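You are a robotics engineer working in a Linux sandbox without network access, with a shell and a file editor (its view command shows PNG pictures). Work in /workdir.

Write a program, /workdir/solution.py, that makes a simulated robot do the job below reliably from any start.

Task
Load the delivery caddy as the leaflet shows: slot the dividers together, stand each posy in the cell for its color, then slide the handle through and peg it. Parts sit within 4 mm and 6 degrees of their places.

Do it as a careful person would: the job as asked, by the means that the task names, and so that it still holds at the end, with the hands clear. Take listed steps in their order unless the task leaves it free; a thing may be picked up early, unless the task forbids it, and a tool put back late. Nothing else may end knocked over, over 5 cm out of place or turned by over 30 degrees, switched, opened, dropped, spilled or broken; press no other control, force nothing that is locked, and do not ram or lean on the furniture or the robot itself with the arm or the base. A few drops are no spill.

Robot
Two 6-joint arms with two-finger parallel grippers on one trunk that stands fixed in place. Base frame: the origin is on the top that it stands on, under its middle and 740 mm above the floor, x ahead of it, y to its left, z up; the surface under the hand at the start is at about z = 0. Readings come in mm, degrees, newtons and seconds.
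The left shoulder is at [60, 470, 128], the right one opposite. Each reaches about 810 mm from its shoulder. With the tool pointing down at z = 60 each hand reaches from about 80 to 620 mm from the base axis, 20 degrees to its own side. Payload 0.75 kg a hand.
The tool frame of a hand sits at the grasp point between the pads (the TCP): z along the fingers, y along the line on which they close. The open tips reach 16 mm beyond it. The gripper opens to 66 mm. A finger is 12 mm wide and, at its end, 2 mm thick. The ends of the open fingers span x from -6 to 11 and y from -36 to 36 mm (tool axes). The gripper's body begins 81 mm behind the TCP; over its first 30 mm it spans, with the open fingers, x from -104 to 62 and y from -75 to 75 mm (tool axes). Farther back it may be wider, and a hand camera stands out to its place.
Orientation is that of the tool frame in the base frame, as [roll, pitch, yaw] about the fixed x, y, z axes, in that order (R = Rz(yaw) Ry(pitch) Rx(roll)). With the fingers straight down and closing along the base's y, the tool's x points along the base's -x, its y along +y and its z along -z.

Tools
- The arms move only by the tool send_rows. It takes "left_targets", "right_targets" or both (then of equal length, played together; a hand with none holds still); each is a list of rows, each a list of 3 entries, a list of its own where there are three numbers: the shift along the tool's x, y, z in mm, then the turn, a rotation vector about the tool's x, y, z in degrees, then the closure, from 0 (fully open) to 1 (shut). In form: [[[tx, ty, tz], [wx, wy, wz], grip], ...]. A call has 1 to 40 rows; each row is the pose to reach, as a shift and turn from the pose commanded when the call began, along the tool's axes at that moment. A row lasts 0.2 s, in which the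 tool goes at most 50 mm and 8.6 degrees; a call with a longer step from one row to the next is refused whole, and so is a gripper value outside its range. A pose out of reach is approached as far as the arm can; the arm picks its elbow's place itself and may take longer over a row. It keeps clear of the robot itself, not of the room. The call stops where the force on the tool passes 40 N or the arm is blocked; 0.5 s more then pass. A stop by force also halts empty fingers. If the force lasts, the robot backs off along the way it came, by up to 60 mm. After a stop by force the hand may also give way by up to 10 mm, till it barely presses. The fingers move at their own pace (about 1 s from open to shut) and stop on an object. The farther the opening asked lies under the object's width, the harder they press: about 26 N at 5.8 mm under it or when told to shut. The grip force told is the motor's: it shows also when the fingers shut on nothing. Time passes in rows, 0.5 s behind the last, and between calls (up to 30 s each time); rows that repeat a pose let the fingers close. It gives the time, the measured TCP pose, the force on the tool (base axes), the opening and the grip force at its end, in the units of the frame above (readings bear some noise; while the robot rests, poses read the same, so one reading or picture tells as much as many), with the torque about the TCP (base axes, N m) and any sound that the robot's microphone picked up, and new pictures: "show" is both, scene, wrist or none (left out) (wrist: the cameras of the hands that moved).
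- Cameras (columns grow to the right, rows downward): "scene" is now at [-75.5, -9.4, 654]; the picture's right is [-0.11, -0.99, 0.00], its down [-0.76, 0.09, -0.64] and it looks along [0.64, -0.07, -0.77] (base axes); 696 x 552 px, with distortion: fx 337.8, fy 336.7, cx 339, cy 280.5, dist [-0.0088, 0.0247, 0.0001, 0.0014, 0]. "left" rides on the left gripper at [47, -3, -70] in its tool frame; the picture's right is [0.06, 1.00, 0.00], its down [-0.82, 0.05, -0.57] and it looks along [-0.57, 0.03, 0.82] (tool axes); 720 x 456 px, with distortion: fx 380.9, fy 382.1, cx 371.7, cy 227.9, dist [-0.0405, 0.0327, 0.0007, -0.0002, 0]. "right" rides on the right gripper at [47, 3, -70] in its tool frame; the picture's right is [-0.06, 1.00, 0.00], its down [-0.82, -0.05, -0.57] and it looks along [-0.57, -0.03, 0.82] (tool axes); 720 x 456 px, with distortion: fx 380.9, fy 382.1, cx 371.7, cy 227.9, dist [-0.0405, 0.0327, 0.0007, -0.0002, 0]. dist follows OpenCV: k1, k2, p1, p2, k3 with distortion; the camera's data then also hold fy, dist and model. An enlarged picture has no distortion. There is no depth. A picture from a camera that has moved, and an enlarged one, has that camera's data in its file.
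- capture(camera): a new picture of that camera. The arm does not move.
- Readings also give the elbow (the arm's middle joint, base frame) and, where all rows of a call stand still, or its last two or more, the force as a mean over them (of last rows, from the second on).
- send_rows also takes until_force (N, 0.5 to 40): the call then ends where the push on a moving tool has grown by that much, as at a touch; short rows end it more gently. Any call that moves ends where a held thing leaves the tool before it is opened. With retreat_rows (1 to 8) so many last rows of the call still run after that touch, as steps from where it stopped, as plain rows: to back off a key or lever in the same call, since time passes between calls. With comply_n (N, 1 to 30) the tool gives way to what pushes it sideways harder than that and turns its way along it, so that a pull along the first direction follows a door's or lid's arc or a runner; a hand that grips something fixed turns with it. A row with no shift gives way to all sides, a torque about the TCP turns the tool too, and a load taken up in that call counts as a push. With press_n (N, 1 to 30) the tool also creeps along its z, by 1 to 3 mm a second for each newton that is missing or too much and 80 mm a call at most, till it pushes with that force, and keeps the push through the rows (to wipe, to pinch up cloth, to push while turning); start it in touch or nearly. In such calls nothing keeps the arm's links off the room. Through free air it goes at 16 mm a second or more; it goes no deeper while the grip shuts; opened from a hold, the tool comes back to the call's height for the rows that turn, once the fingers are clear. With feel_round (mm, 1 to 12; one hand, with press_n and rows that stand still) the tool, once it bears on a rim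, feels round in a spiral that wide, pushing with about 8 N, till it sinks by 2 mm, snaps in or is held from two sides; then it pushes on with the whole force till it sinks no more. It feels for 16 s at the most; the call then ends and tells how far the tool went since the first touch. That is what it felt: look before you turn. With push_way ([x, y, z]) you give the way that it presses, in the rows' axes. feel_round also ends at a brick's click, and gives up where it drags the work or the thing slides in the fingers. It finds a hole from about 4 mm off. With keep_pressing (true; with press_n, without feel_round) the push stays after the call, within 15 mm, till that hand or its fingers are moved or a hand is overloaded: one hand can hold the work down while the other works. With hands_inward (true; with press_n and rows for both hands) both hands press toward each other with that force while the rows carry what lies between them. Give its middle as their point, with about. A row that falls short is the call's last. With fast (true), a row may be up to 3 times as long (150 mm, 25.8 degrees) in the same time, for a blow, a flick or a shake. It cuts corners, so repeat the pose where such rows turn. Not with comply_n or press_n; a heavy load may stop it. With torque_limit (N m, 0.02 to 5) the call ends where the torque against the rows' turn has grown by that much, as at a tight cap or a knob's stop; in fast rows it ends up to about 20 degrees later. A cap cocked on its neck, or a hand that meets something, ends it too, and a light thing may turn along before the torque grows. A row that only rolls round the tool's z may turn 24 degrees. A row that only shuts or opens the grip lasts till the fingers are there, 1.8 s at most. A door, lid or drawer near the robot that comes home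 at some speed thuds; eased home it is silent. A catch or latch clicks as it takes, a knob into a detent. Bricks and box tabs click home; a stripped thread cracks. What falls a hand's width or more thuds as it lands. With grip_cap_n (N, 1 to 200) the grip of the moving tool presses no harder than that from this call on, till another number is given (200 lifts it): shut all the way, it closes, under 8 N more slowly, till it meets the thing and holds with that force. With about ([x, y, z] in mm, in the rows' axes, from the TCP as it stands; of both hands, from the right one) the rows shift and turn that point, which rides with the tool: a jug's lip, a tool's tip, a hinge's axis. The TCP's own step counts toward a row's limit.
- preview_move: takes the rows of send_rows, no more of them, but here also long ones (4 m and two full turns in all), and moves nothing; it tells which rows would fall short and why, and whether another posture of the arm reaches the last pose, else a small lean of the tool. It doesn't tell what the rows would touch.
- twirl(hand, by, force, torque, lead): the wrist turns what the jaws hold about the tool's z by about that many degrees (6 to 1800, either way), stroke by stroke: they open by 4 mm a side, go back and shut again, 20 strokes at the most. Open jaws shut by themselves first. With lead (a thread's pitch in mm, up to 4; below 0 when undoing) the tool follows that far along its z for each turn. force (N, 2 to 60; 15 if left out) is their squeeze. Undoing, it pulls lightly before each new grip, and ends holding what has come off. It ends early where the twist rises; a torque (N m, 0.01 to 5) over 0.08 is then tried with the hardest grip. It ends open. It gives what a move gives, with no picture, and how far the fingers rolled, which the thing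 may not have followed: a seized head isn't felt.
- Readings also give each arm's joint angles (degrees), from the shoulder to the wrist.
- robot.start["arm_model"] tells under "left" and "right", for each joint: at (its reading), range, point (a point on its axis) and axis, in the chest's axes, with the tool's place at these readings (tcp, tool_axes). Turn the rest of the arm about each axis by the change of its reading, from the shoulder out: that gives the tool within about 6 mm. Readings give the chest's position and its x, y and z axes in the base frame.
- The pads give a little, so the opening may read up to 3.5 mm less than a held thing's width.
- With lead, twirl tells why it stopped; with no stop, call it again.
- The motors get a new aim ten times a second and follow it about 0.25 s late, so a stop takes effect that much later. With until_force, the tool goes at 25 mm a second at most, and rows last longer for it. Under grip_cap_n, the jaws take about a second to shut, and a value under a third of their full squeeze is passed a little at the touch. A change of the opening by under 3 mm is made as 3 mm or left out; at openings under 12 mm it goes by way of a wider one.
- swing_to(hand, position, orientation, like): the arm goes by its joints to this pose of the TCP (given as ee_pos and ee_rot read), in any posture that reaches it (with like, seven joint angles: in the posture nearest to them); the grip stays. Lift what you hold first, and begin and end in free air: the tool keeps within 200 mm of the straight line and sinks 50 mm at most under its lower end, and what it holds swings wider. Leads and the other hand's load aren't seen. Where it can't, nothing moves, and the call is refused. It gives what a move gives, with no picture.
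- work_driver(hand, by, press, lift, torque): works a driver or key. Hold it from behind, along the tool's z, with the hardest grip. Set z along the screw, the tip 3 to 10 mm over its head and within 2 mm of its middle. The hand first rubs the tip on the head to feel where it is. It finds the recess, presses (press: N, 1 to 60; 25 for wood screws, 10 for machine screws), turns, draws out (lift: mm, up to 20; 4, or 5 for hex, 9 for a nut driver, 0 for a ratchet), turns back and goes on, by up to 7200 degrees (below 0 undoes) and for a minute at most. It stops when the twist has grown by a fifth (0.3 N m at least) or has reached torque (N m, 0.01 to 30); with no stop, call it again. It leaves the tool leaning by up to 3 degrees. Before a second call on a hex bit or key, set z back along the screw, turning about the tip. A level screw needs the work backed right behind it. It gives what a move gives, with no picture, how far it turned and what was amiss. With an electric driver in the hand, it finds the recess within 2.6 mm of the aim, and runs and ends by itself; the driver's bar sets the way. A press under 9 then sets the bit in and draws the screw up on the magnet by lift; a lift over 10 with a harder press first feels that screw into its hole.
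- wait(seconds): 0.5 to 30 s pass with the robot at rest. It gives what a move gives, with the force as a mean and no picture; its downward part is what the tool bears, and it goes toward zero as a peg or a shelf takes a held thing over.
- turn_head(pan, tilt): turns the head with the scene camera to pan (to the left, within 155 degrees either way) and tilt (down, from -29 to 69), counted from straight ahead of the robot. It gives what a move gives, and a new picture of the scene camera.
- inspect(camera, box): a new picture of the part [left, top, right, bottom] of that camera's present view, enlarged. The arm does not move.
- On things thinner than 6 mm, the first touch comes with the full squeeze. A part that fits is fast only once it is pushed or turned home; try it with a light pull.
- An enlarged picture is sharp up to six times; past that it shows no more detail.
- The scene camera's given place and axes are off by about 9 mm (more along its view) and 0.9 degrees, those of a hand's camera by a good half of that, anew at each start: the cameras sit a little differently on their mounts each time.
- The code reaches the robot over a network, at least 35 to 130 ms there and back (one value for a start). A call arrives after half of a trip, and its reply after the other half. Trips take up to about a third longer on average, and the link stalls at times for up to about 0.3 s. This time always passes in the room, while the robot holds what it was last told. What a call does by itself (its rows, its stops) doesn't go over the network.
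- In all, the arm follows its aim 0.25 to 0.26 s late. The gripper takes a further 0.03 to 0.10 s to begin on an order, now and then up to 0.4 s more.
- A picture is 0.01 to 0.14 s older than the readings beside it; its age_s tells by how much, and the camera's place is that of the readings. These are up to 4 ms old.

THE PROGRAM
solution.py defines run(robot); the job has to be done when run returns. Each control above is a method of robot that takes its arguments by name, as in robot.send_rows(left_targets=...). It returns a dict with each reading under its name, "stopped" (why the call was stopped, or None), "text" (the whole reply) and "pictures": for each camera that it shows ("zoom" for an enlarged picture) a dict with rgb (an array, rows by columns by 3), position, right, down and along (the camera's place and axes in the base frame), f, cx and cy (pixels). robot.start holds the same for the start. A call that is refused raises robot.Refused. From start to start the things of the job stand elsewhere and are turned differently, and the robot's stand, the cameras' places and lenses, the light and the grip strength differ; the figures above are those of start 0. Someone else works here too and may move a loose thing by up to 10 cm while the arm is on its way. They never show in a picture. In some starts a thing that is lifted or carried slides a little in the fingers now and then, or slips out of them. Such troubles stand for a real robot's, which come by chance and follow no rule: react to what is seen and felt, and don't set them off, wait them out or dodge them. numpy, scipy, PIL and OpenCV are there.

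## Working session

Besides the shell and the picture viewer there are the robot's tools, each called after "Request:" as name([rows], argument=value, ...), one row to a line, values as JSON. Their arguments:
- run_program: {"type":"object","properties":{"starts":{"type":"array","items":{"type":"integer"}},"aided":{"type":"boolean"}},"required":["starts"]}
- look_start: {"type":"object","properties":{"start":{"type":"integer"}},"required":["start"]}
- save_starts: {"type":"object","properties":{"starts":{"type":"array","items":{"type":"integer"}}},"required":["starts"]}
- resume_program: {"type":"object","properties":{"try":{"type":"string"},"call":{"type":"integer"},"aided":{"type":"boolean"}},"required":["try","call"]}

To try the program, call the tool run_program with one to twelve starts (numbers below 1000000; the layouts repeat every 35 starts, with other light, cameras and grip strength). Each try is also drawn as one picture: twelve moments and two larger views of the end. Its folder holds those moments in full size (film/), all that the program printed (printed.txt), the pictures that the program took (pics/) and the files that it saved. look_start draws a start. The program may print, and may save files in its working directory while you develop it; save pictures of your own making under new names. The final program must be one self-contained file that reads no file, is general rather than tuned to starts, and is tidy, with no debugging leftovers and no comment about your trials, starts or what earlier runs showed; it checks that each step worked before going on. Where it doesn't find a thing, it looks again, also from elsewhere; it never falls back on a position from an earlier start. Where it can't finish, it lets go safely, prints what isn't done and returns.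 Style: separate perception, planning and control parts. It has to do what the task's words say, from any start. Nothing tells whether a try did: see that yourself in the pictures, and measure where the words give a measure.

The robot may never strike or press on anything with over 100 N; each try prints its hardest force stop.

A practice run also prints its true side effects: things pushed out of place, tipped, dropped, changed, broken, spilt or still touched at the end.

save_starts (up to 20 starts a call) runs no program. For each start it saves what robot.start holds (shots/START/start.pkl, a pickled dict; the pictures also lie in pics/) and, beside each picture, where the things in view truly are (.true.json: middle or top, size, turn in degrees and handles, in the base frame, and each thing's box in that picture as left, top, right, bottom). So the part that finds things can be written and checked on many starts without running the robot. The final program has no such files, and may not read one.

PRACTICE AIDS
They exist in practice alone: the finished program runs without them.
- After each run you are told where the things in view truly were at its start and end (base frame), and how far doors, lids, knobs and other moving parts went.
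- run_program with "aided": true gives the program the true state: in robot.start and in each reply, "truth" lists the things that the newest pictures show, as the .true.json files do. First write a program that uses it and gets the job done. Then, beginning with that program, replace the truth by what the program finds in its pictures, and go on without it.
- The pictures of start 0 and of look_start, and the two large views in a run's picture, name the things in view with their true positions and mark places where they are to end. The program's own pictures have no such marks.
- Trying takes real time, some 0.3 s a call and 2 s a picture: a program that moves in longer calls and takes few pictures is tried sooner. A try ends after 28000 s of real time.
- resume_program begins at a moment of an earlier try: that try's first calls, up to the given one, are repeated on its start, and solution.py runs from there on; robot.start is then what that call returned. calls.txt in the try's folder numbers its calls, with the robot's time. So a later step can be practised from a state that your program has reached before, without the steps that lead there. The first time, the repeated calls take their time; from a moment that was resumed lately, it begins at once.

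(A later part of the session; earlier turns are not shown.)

View /workdir/dev/m.png

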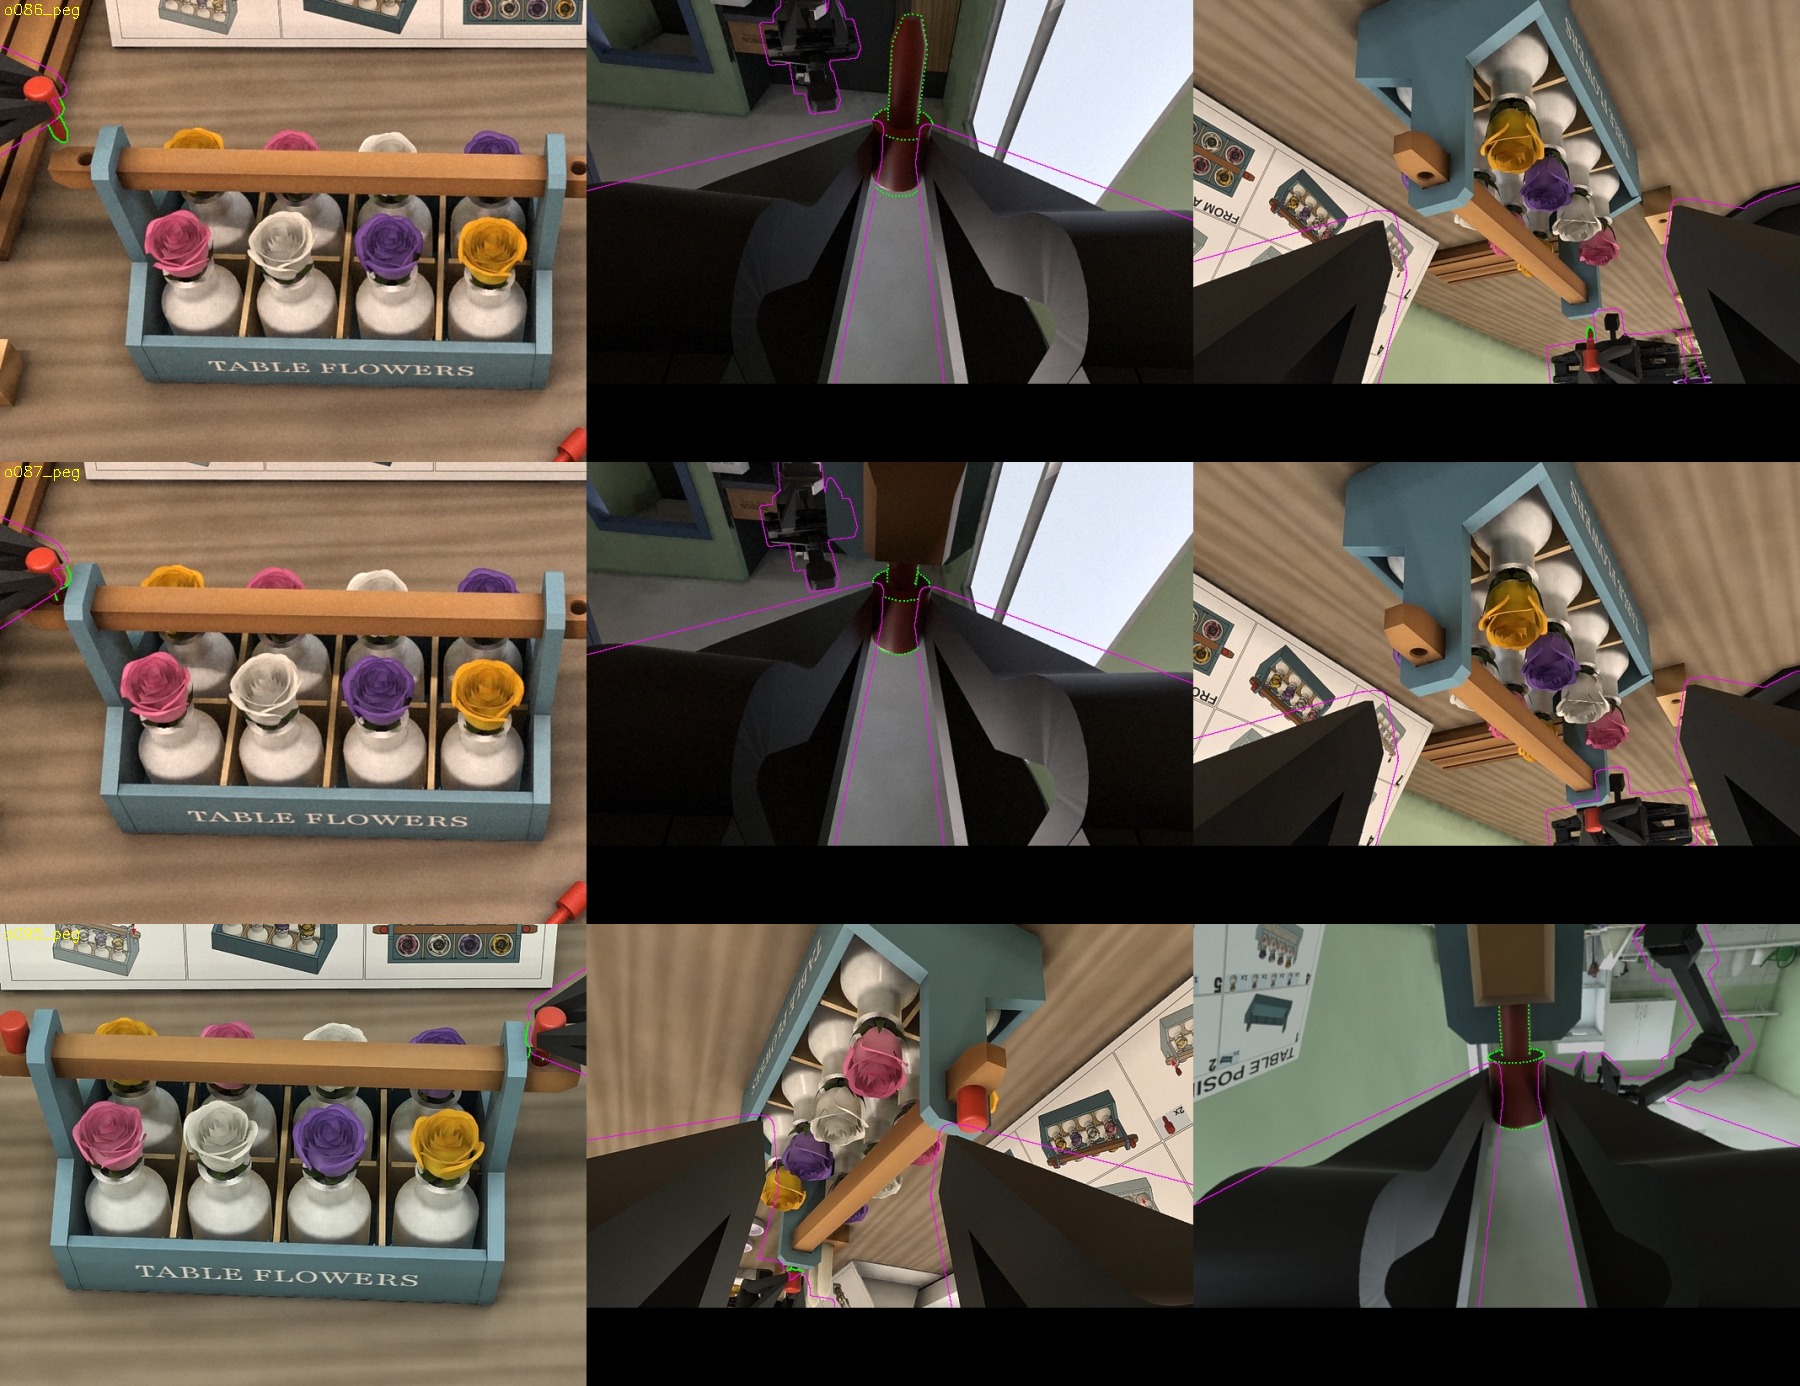

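```bash
cd /workdir/dev; cat src/d_vision.py; sed -n '/^class TurnedShape/,$p' src/a_geometry.py; cat dbg.py
```

```text
# ======================================================================================
# Perception: pictures, and fitting a shape's edges to them
# ======================================================================================
def told_pose(picture):
    u, _, vt = np.linalg.svd(np.array([picture["right"], picture["down"], picture["along"]]).T)
    pose = shift(picture["position"])
    pose[:3, :3] = u @ vt
    return pose


class View:
    """A picture with its lens and the true pose of its camera."""

    DIRECTIONS = 8

    def __init__(self, picture, pose):
        self.rgb, self.pose, self.told = np.asarray(picture["rgb"]), pose, told_pose(picture)
        self.size = np.array(self.rgb.shape[1::-1])
        self.focal = np.array([picture["f"], picture.get("fy", picture["f"])])
        self.centre = np.array([picture["cx"], picture["cy"]]) - 0.5
        self.dist = np.array(picture.get("dist", np.zeros(5)), float)
        self.log = cv2.GaussianBlur(np.log(self.rgb.astype(np.float32) + 12), (0, 0), 0.8)
        self.blind = np.zeros(self.rgb.shape[:2], np.uint8)
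        self._distances = None

    @property
    def eye(self):
        return self.pose[:3, 3]

    def depth(self, points):
        return (points - self.eye) @ self.pose[:3, 2]

    def project(self, points):
        local = (np.asarray(points, float) - self.eye) @ self.pose[:3, :3]
        x, y = np.moveaxis(local[..., :2] / np.maximum(local[..., 2:], 2), -1, 0)
        r = np.minimum(x * x + y * y, 3)
        k1, k2, p1, p2, k3 = self.dist
        gain = 1 + r * (k1 + r * (k2 + r * k3)) + 2 * p1 * np.clip(y, -2, 2) + 2 * p2 * np.clip(x, -2, 2)
        return np.stack([x * gain + p2 * r, y * gain + p1 * r], -1) * self.focal + self.centre

    def rays(self, pixels):
        seen = (np.asarray(pixels, float).reshape(-1, 1, 2) - self.centre) / self.focal
        straight = cv2.undistortPoints(seen, np.eye(3), self.dist)[:, 0]
        return unit(np.c_[straight, np.ones(len(straight))]) @ self.pose[:3, :3].T

    def on_level(self, pixels, z):
        rays = self.rays(pixels)
        return self.eye + rays * ((z - self.eye[2]) / np.minimum(rays[:, 2:], -1e-3))

    def at(self, image, pixels):
        u, v = np.moveaxis(np.clip(np.rint(pixels), 0, self.size - 1).astype(int), -1, 0)
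        return image[v, u]

    def shows(self, points, others=()):
        """Which points are in the picture, and hidden neither by the robot nor by other things."""
        pixels = self.project(points)
        shown = (self.depth(points) > 15) & ((pixels > 3) & (pixels < self.size - 4)).all(-1)
        shown &= self.at(self.blind, pixels) == 0
        for other in others:
            corners = other.corners
            near = shown.copy()
            if self.depth(corners).min() > 15:
                box = self.project(corners)
                near &= ((pixels > box.min(0) - 15) & (pixels < box.max(0) + 15)).all(-1)
            if near.any():
                back = inv(other.pose)
                shown[near] = ~other.shape.hides(apply(back, points[near]), apply(back, self.eye), grown=0.4)
        return shown

    def cover(self, corners, rim, mask):
        """Marks in the mask what a convex piece hides, and a rim of pixels round it."""
        depth = self.depth(corners) - 12
        ahead = depth > 0
        if ahead.any():
            cuts = [a + (b - a) * da / (da - db) for a, da in zip(corners[ahead], depth[ahead])
                    for b, db in zip(corners[~ahead], depth[~ahead])]
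            corners = np.vstack([corners[ahead]] + cuts)
            hull = cv2.convexHull(np.clip(self.project(corners), -9000, 9000).astype(np.int32))
            cv2.fillConvexPoly(mask, hull, 1)
            cv2.polylines(mask, [hull], True, 1, max(1, int(2 * rim)))

    def edge_distances(self):
        """For each direction, how far every pixel is from an edge that faces about that way."""
        if self._distances is None:
            smooth = cv2.GaussianBlur(self.log, (0, 0), 0.8)
            gx, gy = cv2.Sobel(smooth, -1, 1, 0), cv2.Sobel(smooth, -1, 0, 1)
            edges = cv2.Canny((gx * 125).astype(np.int16), (gy * 125).astype(np.int16), 14, 26, L2gradient=True) > 0
            doubled = np.arctan2(2 * (gx * gy).sum(2), (gx * gx - gy * gy).sum(2))
            self._distances = np.array([
                cv2.distanceTransform((~(edges & (np.cos(doubled - a) > 0.75))).astype(np.uint8), cv2.DIST_L2, 3)
                for a in np.arange(self.DIRECTIONS, dtype=np.float32) * 2 * np.pi / self.DIRECTIONS])
        return self._distances

    def edge_support(self, pixels, normals, tolerance):
        """From 0 to 1: how near each pixel is to an edge with that normal."""
        direction = np.rint(np.arctan2(normals[..., 1], normals[..., 0]) / np.pi * self.DIRECTIONS).astype(int)
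        u, v = np.moveaxis(np.clip(np.rint(pixels), 0, self.size - 1).astype(int), -1, 0)
        return np.maximum(0, 1 - np.minimum(self.edge_distances()[direction % self.DIRECTIONS, v, u], 999) / tolerance)

    def nearest_edges(self, pixels, normals, span):
        """Offset along each normal to the likeliest edge within the span, and that edge's weight."""
        steps = np.arange(-span - 2, span + 3)
        profile = 0
        for aside in (-1.5, 0, 1.5):
            xy = ((pixels + aside * normals[:, ::-1] * [-1, 1])[:, None] + steps[:, None] * normals[:, None])
            profile = profile + cv2.remap(self.log, xy.astype(np.float32), None, cv2.INTER_LINEAR,
                                          borderMode=cv2.BORDER_REPLICATE) / 3
        slope = norm(profile[:, 2:] - profile[:, :-2], axis=2) / 2
        mid, steps = slope[:, 1:-1], steps[2:-2]
        peaks = (mid >= slope[:, :-2]) & (mid >= slope[:, 2:]) & (mid > 0.022)
        score = peaks * np.minimum(mid, 0.12) * np.exp(-0.5 * (steps / (0.6 * span)) ** 2)
        i, j = np.arange(len(score)), score.argmax(1)
        a, b, c = slope[i, j], slope[i, j + 1], slope[i, j + 2]
        offset = steps[j] + np.clip(0.5 * (a - c) / np.minimum(a - 2 * b + c, -1e-9), -1, 1)
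        return offset, (score[i, j] > 0) * np.minimum(b / 0.08, 1)


class Outline:
    """The edge points of a shape that a view shows, and how they move with a twist about a pivot."""

    def __init__(self, view, shape, pose, pivot, others):
        eye = apply(inv(pose), view.eye)
        points, tangents = shape.edges_from(eye)
        facing = ~shape.hides(points, eye)
        points, tangents = apply(pose, points[facing]), tangents[facing] @ pose[:3, :3].T
        shown = view.shows(points, others)
        self.view, self.share = view, shown.mean() if len(shown) else 0.0
        self.points, tangents = points[shown], tangents[shown]
        self.pixels = view.project(self.points)
        self.normals = unit(view.project(self.points + 0.1 * tangents) - self.pixels)[:, ::-1] * [-1, 1]
        axes, arms = pivot[:3, :3].T, self.points - pivot[:3, 3]
        motions = list(axes) + [np.radians(np.cross(axis, arms)) for axis in axes]
        self.motion = np.stack([view.project(self.points + 0.01 * m) - self.pixels for m in motions], -1) / 0.01


class Fit:
    """A pose found in pictures: the share of shown edge points that lie on edges, their number,
    the share of the outline in sight, and the information on a twist about the pivot."""

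    def __init__(self, pose, quality=0.0, count=0, share=0.0, information=None):
        self.pose, self.quality, self.count, self.share, self.information = pose, quality, count, share, information

    @property
    def merit(self):
        return self.quality * self.count / (self.count + 10)

    def good(self, quality=0.6, count=30):
        return self.quality >= quality and self.count >= count


def likely_twists(outlines, spread, how_many=3):
    """A coarse-to-fine random search for the twists that bring the outlines onto edges."""
    random = np.random.default_rng(0)
    picks = [(o, slice(None, None, max(1, len(o.pixels) * len(outlines) // 220))) for o in outlines]
    motion = np.vstack([o.motion[pick] for o, pick in picks])
    effect = np.einsum("nij,nik->jk", motion, motion) / len(motion)
    step = 1.3 * np.sqrt(np.diag(effect) @ spread ** 2)
    best = np.zeros((1, 6))
    for level in itertools.count():
        scatter = np.linalg.cholesky(inv(np.diag((1.3 * spread) ** -2.0) + (level > 0) * 2 * effect / step ** 2))
        tried = np.vstack([best, best[random.integers(len(best), size=1200)] + random.normal(size=(1200, 6)) @ scatter.T])
        tolerance = max(2.5, 0.6 * step)
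        score = sum(o.view.edge_support(o.pixels[pick] + np.tensordot(tried, o.motion[pick], (1, 2)),
                                        o.normals[pick], tolerance).sum(1) for o, pick in picks) / len(motion)
        tried = tried[np.argsort(0.004 * ((tried / spread) ** 2).sum(1) - score)[:200]]
        best = []
        while len(tried) and len(best) < 6:
            best.append(tried[0])
            apart = tried - tried[0]
            tried = tried[((apart @ effect) * apart).sum(1) > max(3.0, 0.3 * step) ** 2]
        best = np.array(best)
        if step < 3.5:
            return best[:how_many]
        step *= 0.55


def refine(views, shape, pose, spread, pivot, others, offset, spans=(5, 4, 3, 2)):
    """Robust Gauss-Newton steps from the pose twisted by the offset."""
    carried, prior = inv(pivot) @ pose, np.diag(spread ** -2.0)
    for span in spans:
        moved = pivot @ twist(offset)
        outlines = [o for o in (Outline(v, shape, moved @ carried, moved, others) for v in views) if len(o.pixels)]
        if not outlines:
            return Fit(pose)
        found = [o.view.nearest_edges(o.pixels, o.normals, span) for o in outlines]
        gap, strength = (np.concatenate(part) for part in zip(*found))
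        slopes = np.vstack([np.einsum("ni,nij->nj", o.normals, o.motion) for o in outlines])
        change = np.zeros(6)
        for _ in range(5):
            weight = 0.3 * strength / (1 + ((gap - slopes @ change) / (0.35 * span)) ** 2) ** 2
            information = slopes.T @ (slopes * weight[:, None])
            change = np.linalg.solve(information + prior, slopes.T @ (weight * gap) - prior @ offset)
        offset = twist_of(twist(offset) @ twist(change))
    on_edge = (strength > 0) & (np.abs(gap - slopes @ change) < 1.3)
    return Fit(pivot @ twist(offset) @ carried, on_edge.mean(), int(on_edge.sum()),
               max(o.share for o in outlines), information + prior)


def locate(views, shape, pose, spread, others=(), pivot=None):
    """Finds the shape near the pose. The spread is that of a twist about the pivot, which unless
    given has the world's axes and lies at the shape's origin."""
    spread = np.maximum(np.array(spread, float), 1e-3)
    pivot = shift(pose[:3, 3]) if pivot is None else pivot
    outlines = [o for o in (Outline(v, shape, pose, pivot, others) for v in views) if len(o.pixels) > 8]
    if not outlines:
        return Fit(pose)
    fits = [refine(views, shape, pose, spread, pivot, others, t) for t in likely_twists(outlines, spread)]

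    def rating(fit):
        away = twist_of(inv(pivot) @ fit.pose @ inv(pose) @ pivot) / spread
        return fit.merit - 0.004 * away @ away
    return max(fits, key=rating)
class TurnedShape(Shape):
    """A shape that is round about its z axis. Its contour and the profiles of its pieces are lists
    of (radius, z). The cameras see its outline, and the rims at the sharp corners of its contour."""

    def __init__(self, contour, sharp, profiles, blocks, balls, spacing):
        pieces = [np.vstack([circle(r, z, 16) for r, z in profile]) for profile in profiles]
        super().__init__([], pieces, blocks, balls)
        self.contour, self.sharp, self.spacing = contour, sharp, spacing

    def edges_from(self, eye):
        points, tangents, spans = [], [], []
        for (r0, z0), (r1, z1) in zip(self.contour, self.contour[1:]):
            cosine = (r0 + (r1 - r0) / (z1 - z0 + 1e-9) * (eye[2] - z0)) / (norm(eye[:2]) + 1e-9)
            spans.append(np.arccos(np.clip(cosine, -1, 1)))     # how far round this flank faces the eye
            for a in (spans[-1], -spans[-1]) if abs(cosine) < 1 else ():
                out = np.array([np.cos(a), np.sin(a), 0])
                start, way = r0 * out + z0 * Z, (r1 - r0) * out + (z1 - z0) * Z
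                n = max(1, int(norm(way) / self.spacing))
                points.append(start + np.outer((np.arange(n) + 0.5) / n, way))
                tangents.append(np.tile(unit(way), (n, 1)))
        for (r, z), below, above in zip(self.contour[1:], spans, spans[1:]):
            rim = circle(r, z, int(6.3 * r / self.spacing))
            around = np.abs(np.arctan2(rim[:, 1], rim[:, 0])).clip(1e-6, 3.14)
            points.append(rim[((around < below) != (around < above)) | ((r, z) in self.sharp)])
            tangents.append(np.cross(Z, points[-1]) / r)
        toward = turn(Z * heading(eye))
        return apply(toward, np.vstack(points)), apply(toward, np.vstack(tangents))


def block(*limits):
    """Middle, half sizes, and by how much it is rounded out sideways and all round."""
    low, high = np.array(limits[::2], float), np.array(limits[1::2], float)
    return np.r_[(low + high) / 2, np.abs(high - low) / 2, 0, 0]


def drum(radius, z0, z1):
    return np.r_[block(0, 0, 0, 0, z0, z1)[:6], radius, 0]


def globe(radius, z):
    return np.r_[block(0, 0, 0, 0, z, z)[:7], radius]


def fill(limits, radius, spacing):
    """Balls in a cuboid, the outer ones touching its faces."""
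    spans = [sorted(limits[i:i + 2]) for i in (0, 2, 4)]
    ticks = [np.linspace(a + radius, b - radius, int(np.ceil((b - a - 2 * radius) / spacing)) + 1)
             if b - a > 2 * radius else [(a + b) / 2] for a, b in spans]
    return [(*centre, radius) for centre in itertools.product(*ticks)]


def boxy_shape(boxes, balls=()):
    return Shape([], [cuboid(*b) for b in boxes], [block(*b) for b in boxes], balls)
import sys,pickle,time,traceback
np.set_printoptions(precision=2,suppress=True,linewidth=200)
_n=[0]
def overlay(views,shape,pose,others=(),tag=''):
    ims=[]
    for v in views:
        im=cv2.convertScaleAbs(v.rgb,alpha=min(2.5,115/v.rgb[v.blind==0].mean()) if (v.blind==0).any() else 1)[...,::-1].copy(); o=Outline(v,shape,pose,pose,others)
        im[cv2.morphologyEx(v.blind,cv2.MORPH_GRADIENT,np.ones((2,2)))>0]=(255,0,255)
        for p in np.rint(o.pixels).astype(int): im[p[1]:p[1]+2,p[0]:p[0]+2]=(0,255,0)
        ims.append(im)
    H=max(i.shape[0] for i in ims)
    _n[0]+=1; cv2.imwrite(f'o{_n[0]:03d}_{tag}.jpg',np.hstack([np.pad(i,((0,H-i.shape[0]),(0,0),(0,0))) for i in ims])); return _n[0]
KIND={'delivery caddy':'caddy','handle bar':'bar','handle peg':'peg','table posy':'posy','long divider':'long divider','short divider':'short divider'}
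def truth_pose(t):
    k=KIND[t['name']]; yaw=t['yaw']; c=t['centre']
    if k=='caddy' and yaw>0: yaw-=180
    if k=='peg': return flat_pose(c[0],c[1],yaw+90,8)@turn(Y*-90)@shift(0,0,3)
    return flat_pose(c[0],c[1],yaw,{'bar':9,'long divider':6,'short divider':6}.get(k,0))
def jmove(arm,pose):
    q0,q1=arm.q,arm.model.joints(pose); arm.travel([q0+np.outer(np.linspace(0,1,50),q1-q0)])
def say(a,t=''):
    r=a.rig.readings; h=a.hand; print(t,r['time_s'],h,a.pose[:3,3].round(1),'F',r[h+'_wrist_force'],'o',r[h+'_opening'],r[h+'_grasp_force'],r['stopped'] or '',r.get('sound',''))
def save_view(v,name,**k):
    pickle.dump(dict(png=cv2.imencode('.png',v.rgb)[1],blind=cv2.imencode('.png',v.blind)[1],pose=v.pose,told=v.told,focal=v.focal,centre=v.centre,dist=v.dist,**k),open(name,'wb'))
def load_view(name):
    d=pickle.load(open(name,'rb')); T=d['told']
    v=View(dict(rgb=cv2.imdecode(d['png'],-1),position=T[:3,3],right=T[:3,0],down=T[:3,1],along=T[:3,2],f=d['focal'][0],fy=d['focal'][1],cx=d['centre'][0]+.5,cy=d['centre'][1]+.5,dist=d['dist']),d['pose'])
    v.blind=cv2.imdecode(d['blind'],-1); return v,d
```

```bash
cd /workdir/dev; grep -l "restore(" *.py; cat r3.py | head -30; cat mk.sh; sed -n '/^class Shape/,/^class TurnedShape/p' src/a_geometry.py; cat src/e_calib.py | head -20
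```

```text
trace.py
from mock import *
import mock
_r=mock._route
def route(pl,arm,goal):
    try: return _r(pl,arm,goal)
    except Setback:
        print([(str(t),t.position.round(0).tolist()) for t in pl.scene.things if t.carrier is None], apply(arm.held.pose,[168*X,-168*X]).round(0))
        f=pl.scene.clutter.field; h=(f<0).sum(2)
        for i in range(70,5,-2): print(f'{i*10-100:4d}',''.join(' .123456789abcdefg'[(v+1)//2] for v in h[i,150:40:-1]))
        raise SystemExit
Planner.route=route
for n in map(int,sys.argv[1:]):
    M=Mock(n%35,n,0); patch(M); print('==',n)
    try: S.run(M)
    except SystemExit: pass
#!/bin/bash
cat /workdir/dev/xlib.py - > /workdir/solution.py
class Shape:
    """A rigid model: edges for the cameras, convex pieces that hide what is behind them, and
    blocks (while it stands) and balls (x, y, z, radius; while it moves) for keeping clear."""

    def __init__(self, edges, pieces, blocks=(), balls=(), spacing=3.0):
        self.edges = np.reshape(edges, (-1, 2, 3)).astype(float)
        points, tangents = [np.zeros((0, 3))], [np.zeros((0, 3))]
        for a, b in self.edges:
            n = max(1, int(norm(b - a) / spacing))
            points.append(a + np.outer((np.arange(n) + 0.5) / n, b - a))
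            tangents.append(np.tile(unit(b - a), (n, 1)))
        self.points, self.tangents = np.vstack(points), np.vstack(tangents)
        self.pieces = pieces
        self.corners = np.vstack(pieces)
        self.planes = [np.unique(ConvexHull(p).equations.round(4), axis=0) for p in pieces]
        self.blocks, self.balls = np.array(blocks, float), np.array(balls, float)
        reach = self.blocks[:, 3:6] + self.blocks[:, 6:7] * [1, 1, 0] + self.blocks[:, 7:]
        self.low, self.high = (self.blocks[:, :3] - reach).min(0), (self.blocks[:, :3] + reach).max(0)

    def distance(self, points):
        """How far points of its own frame are from the shape; negative inside."""
        def join(a, b):
            return np.hypot(np.maximum(a, 0), np.maximum(b, 0)) + np.minimum(np.maximum(a, b), 0)
        x, y, z = np.moveaxis(np.abs(points[:, None] - self.blocks[:, :3]) - self.blocks[:, 3:6], -1, 0)
        return (join(join(x, y) - self.blocks[:, 6], z) - self.blocks[:, 7]).min(1)

    def edges_from(self, eye):
        return self.points, self.tangents

    def hides(self, points, eye, grown=-0.15):
        """Which points are hidden from the eye; all in the shape's own frame."""
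        hidden = np.zeros(len(points), bool)
        for planes in self.planes:
            height = points @ planes[:, :3].T + planes[:, 3] - grown
            slope = (eye - points) @ planes[:, :3].T
            slope[np.abs(slope) < 1e-9] = 1e-9
            crossing = -height / slope
            enters = np.where(slope < 0, crossing, 0).max(1).clip(0, None)
            leaves = np.where(slope > 0, crossing, 1).min(1).clip(None, 1)
            hidden |= enters < leaves
        return hidden


class TurnedShape(Shape):


# ======================================================================================
# Perception: where the cameras and the hands truly are
# ======================================================================================
def camera_from_caddy(view, caddy, spread, others=()):
    """Finds the view's camera from the caddy; the fit's pose is that of the camera."""
    fit = locate([view], caddy.shape, caddy.pose, spread, others, pivot=view.pose)
    fit.pose = caddy.pose @ inv(fit.pose) @ view.pose
    return fit


class Calibration:
    """Collects true poses of a hand's camera and solves for the errors of the arm's readings."""

    MODEL_NOISE = np.array([0.25, 0.25, 0.3, 0.05, 0.05, 0.05])

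    def __init__(self, model):
        self.model, self.sightings = model, []
        self.model.set_errors(np.zeros(len(ArmModel.SPREAD)))
```

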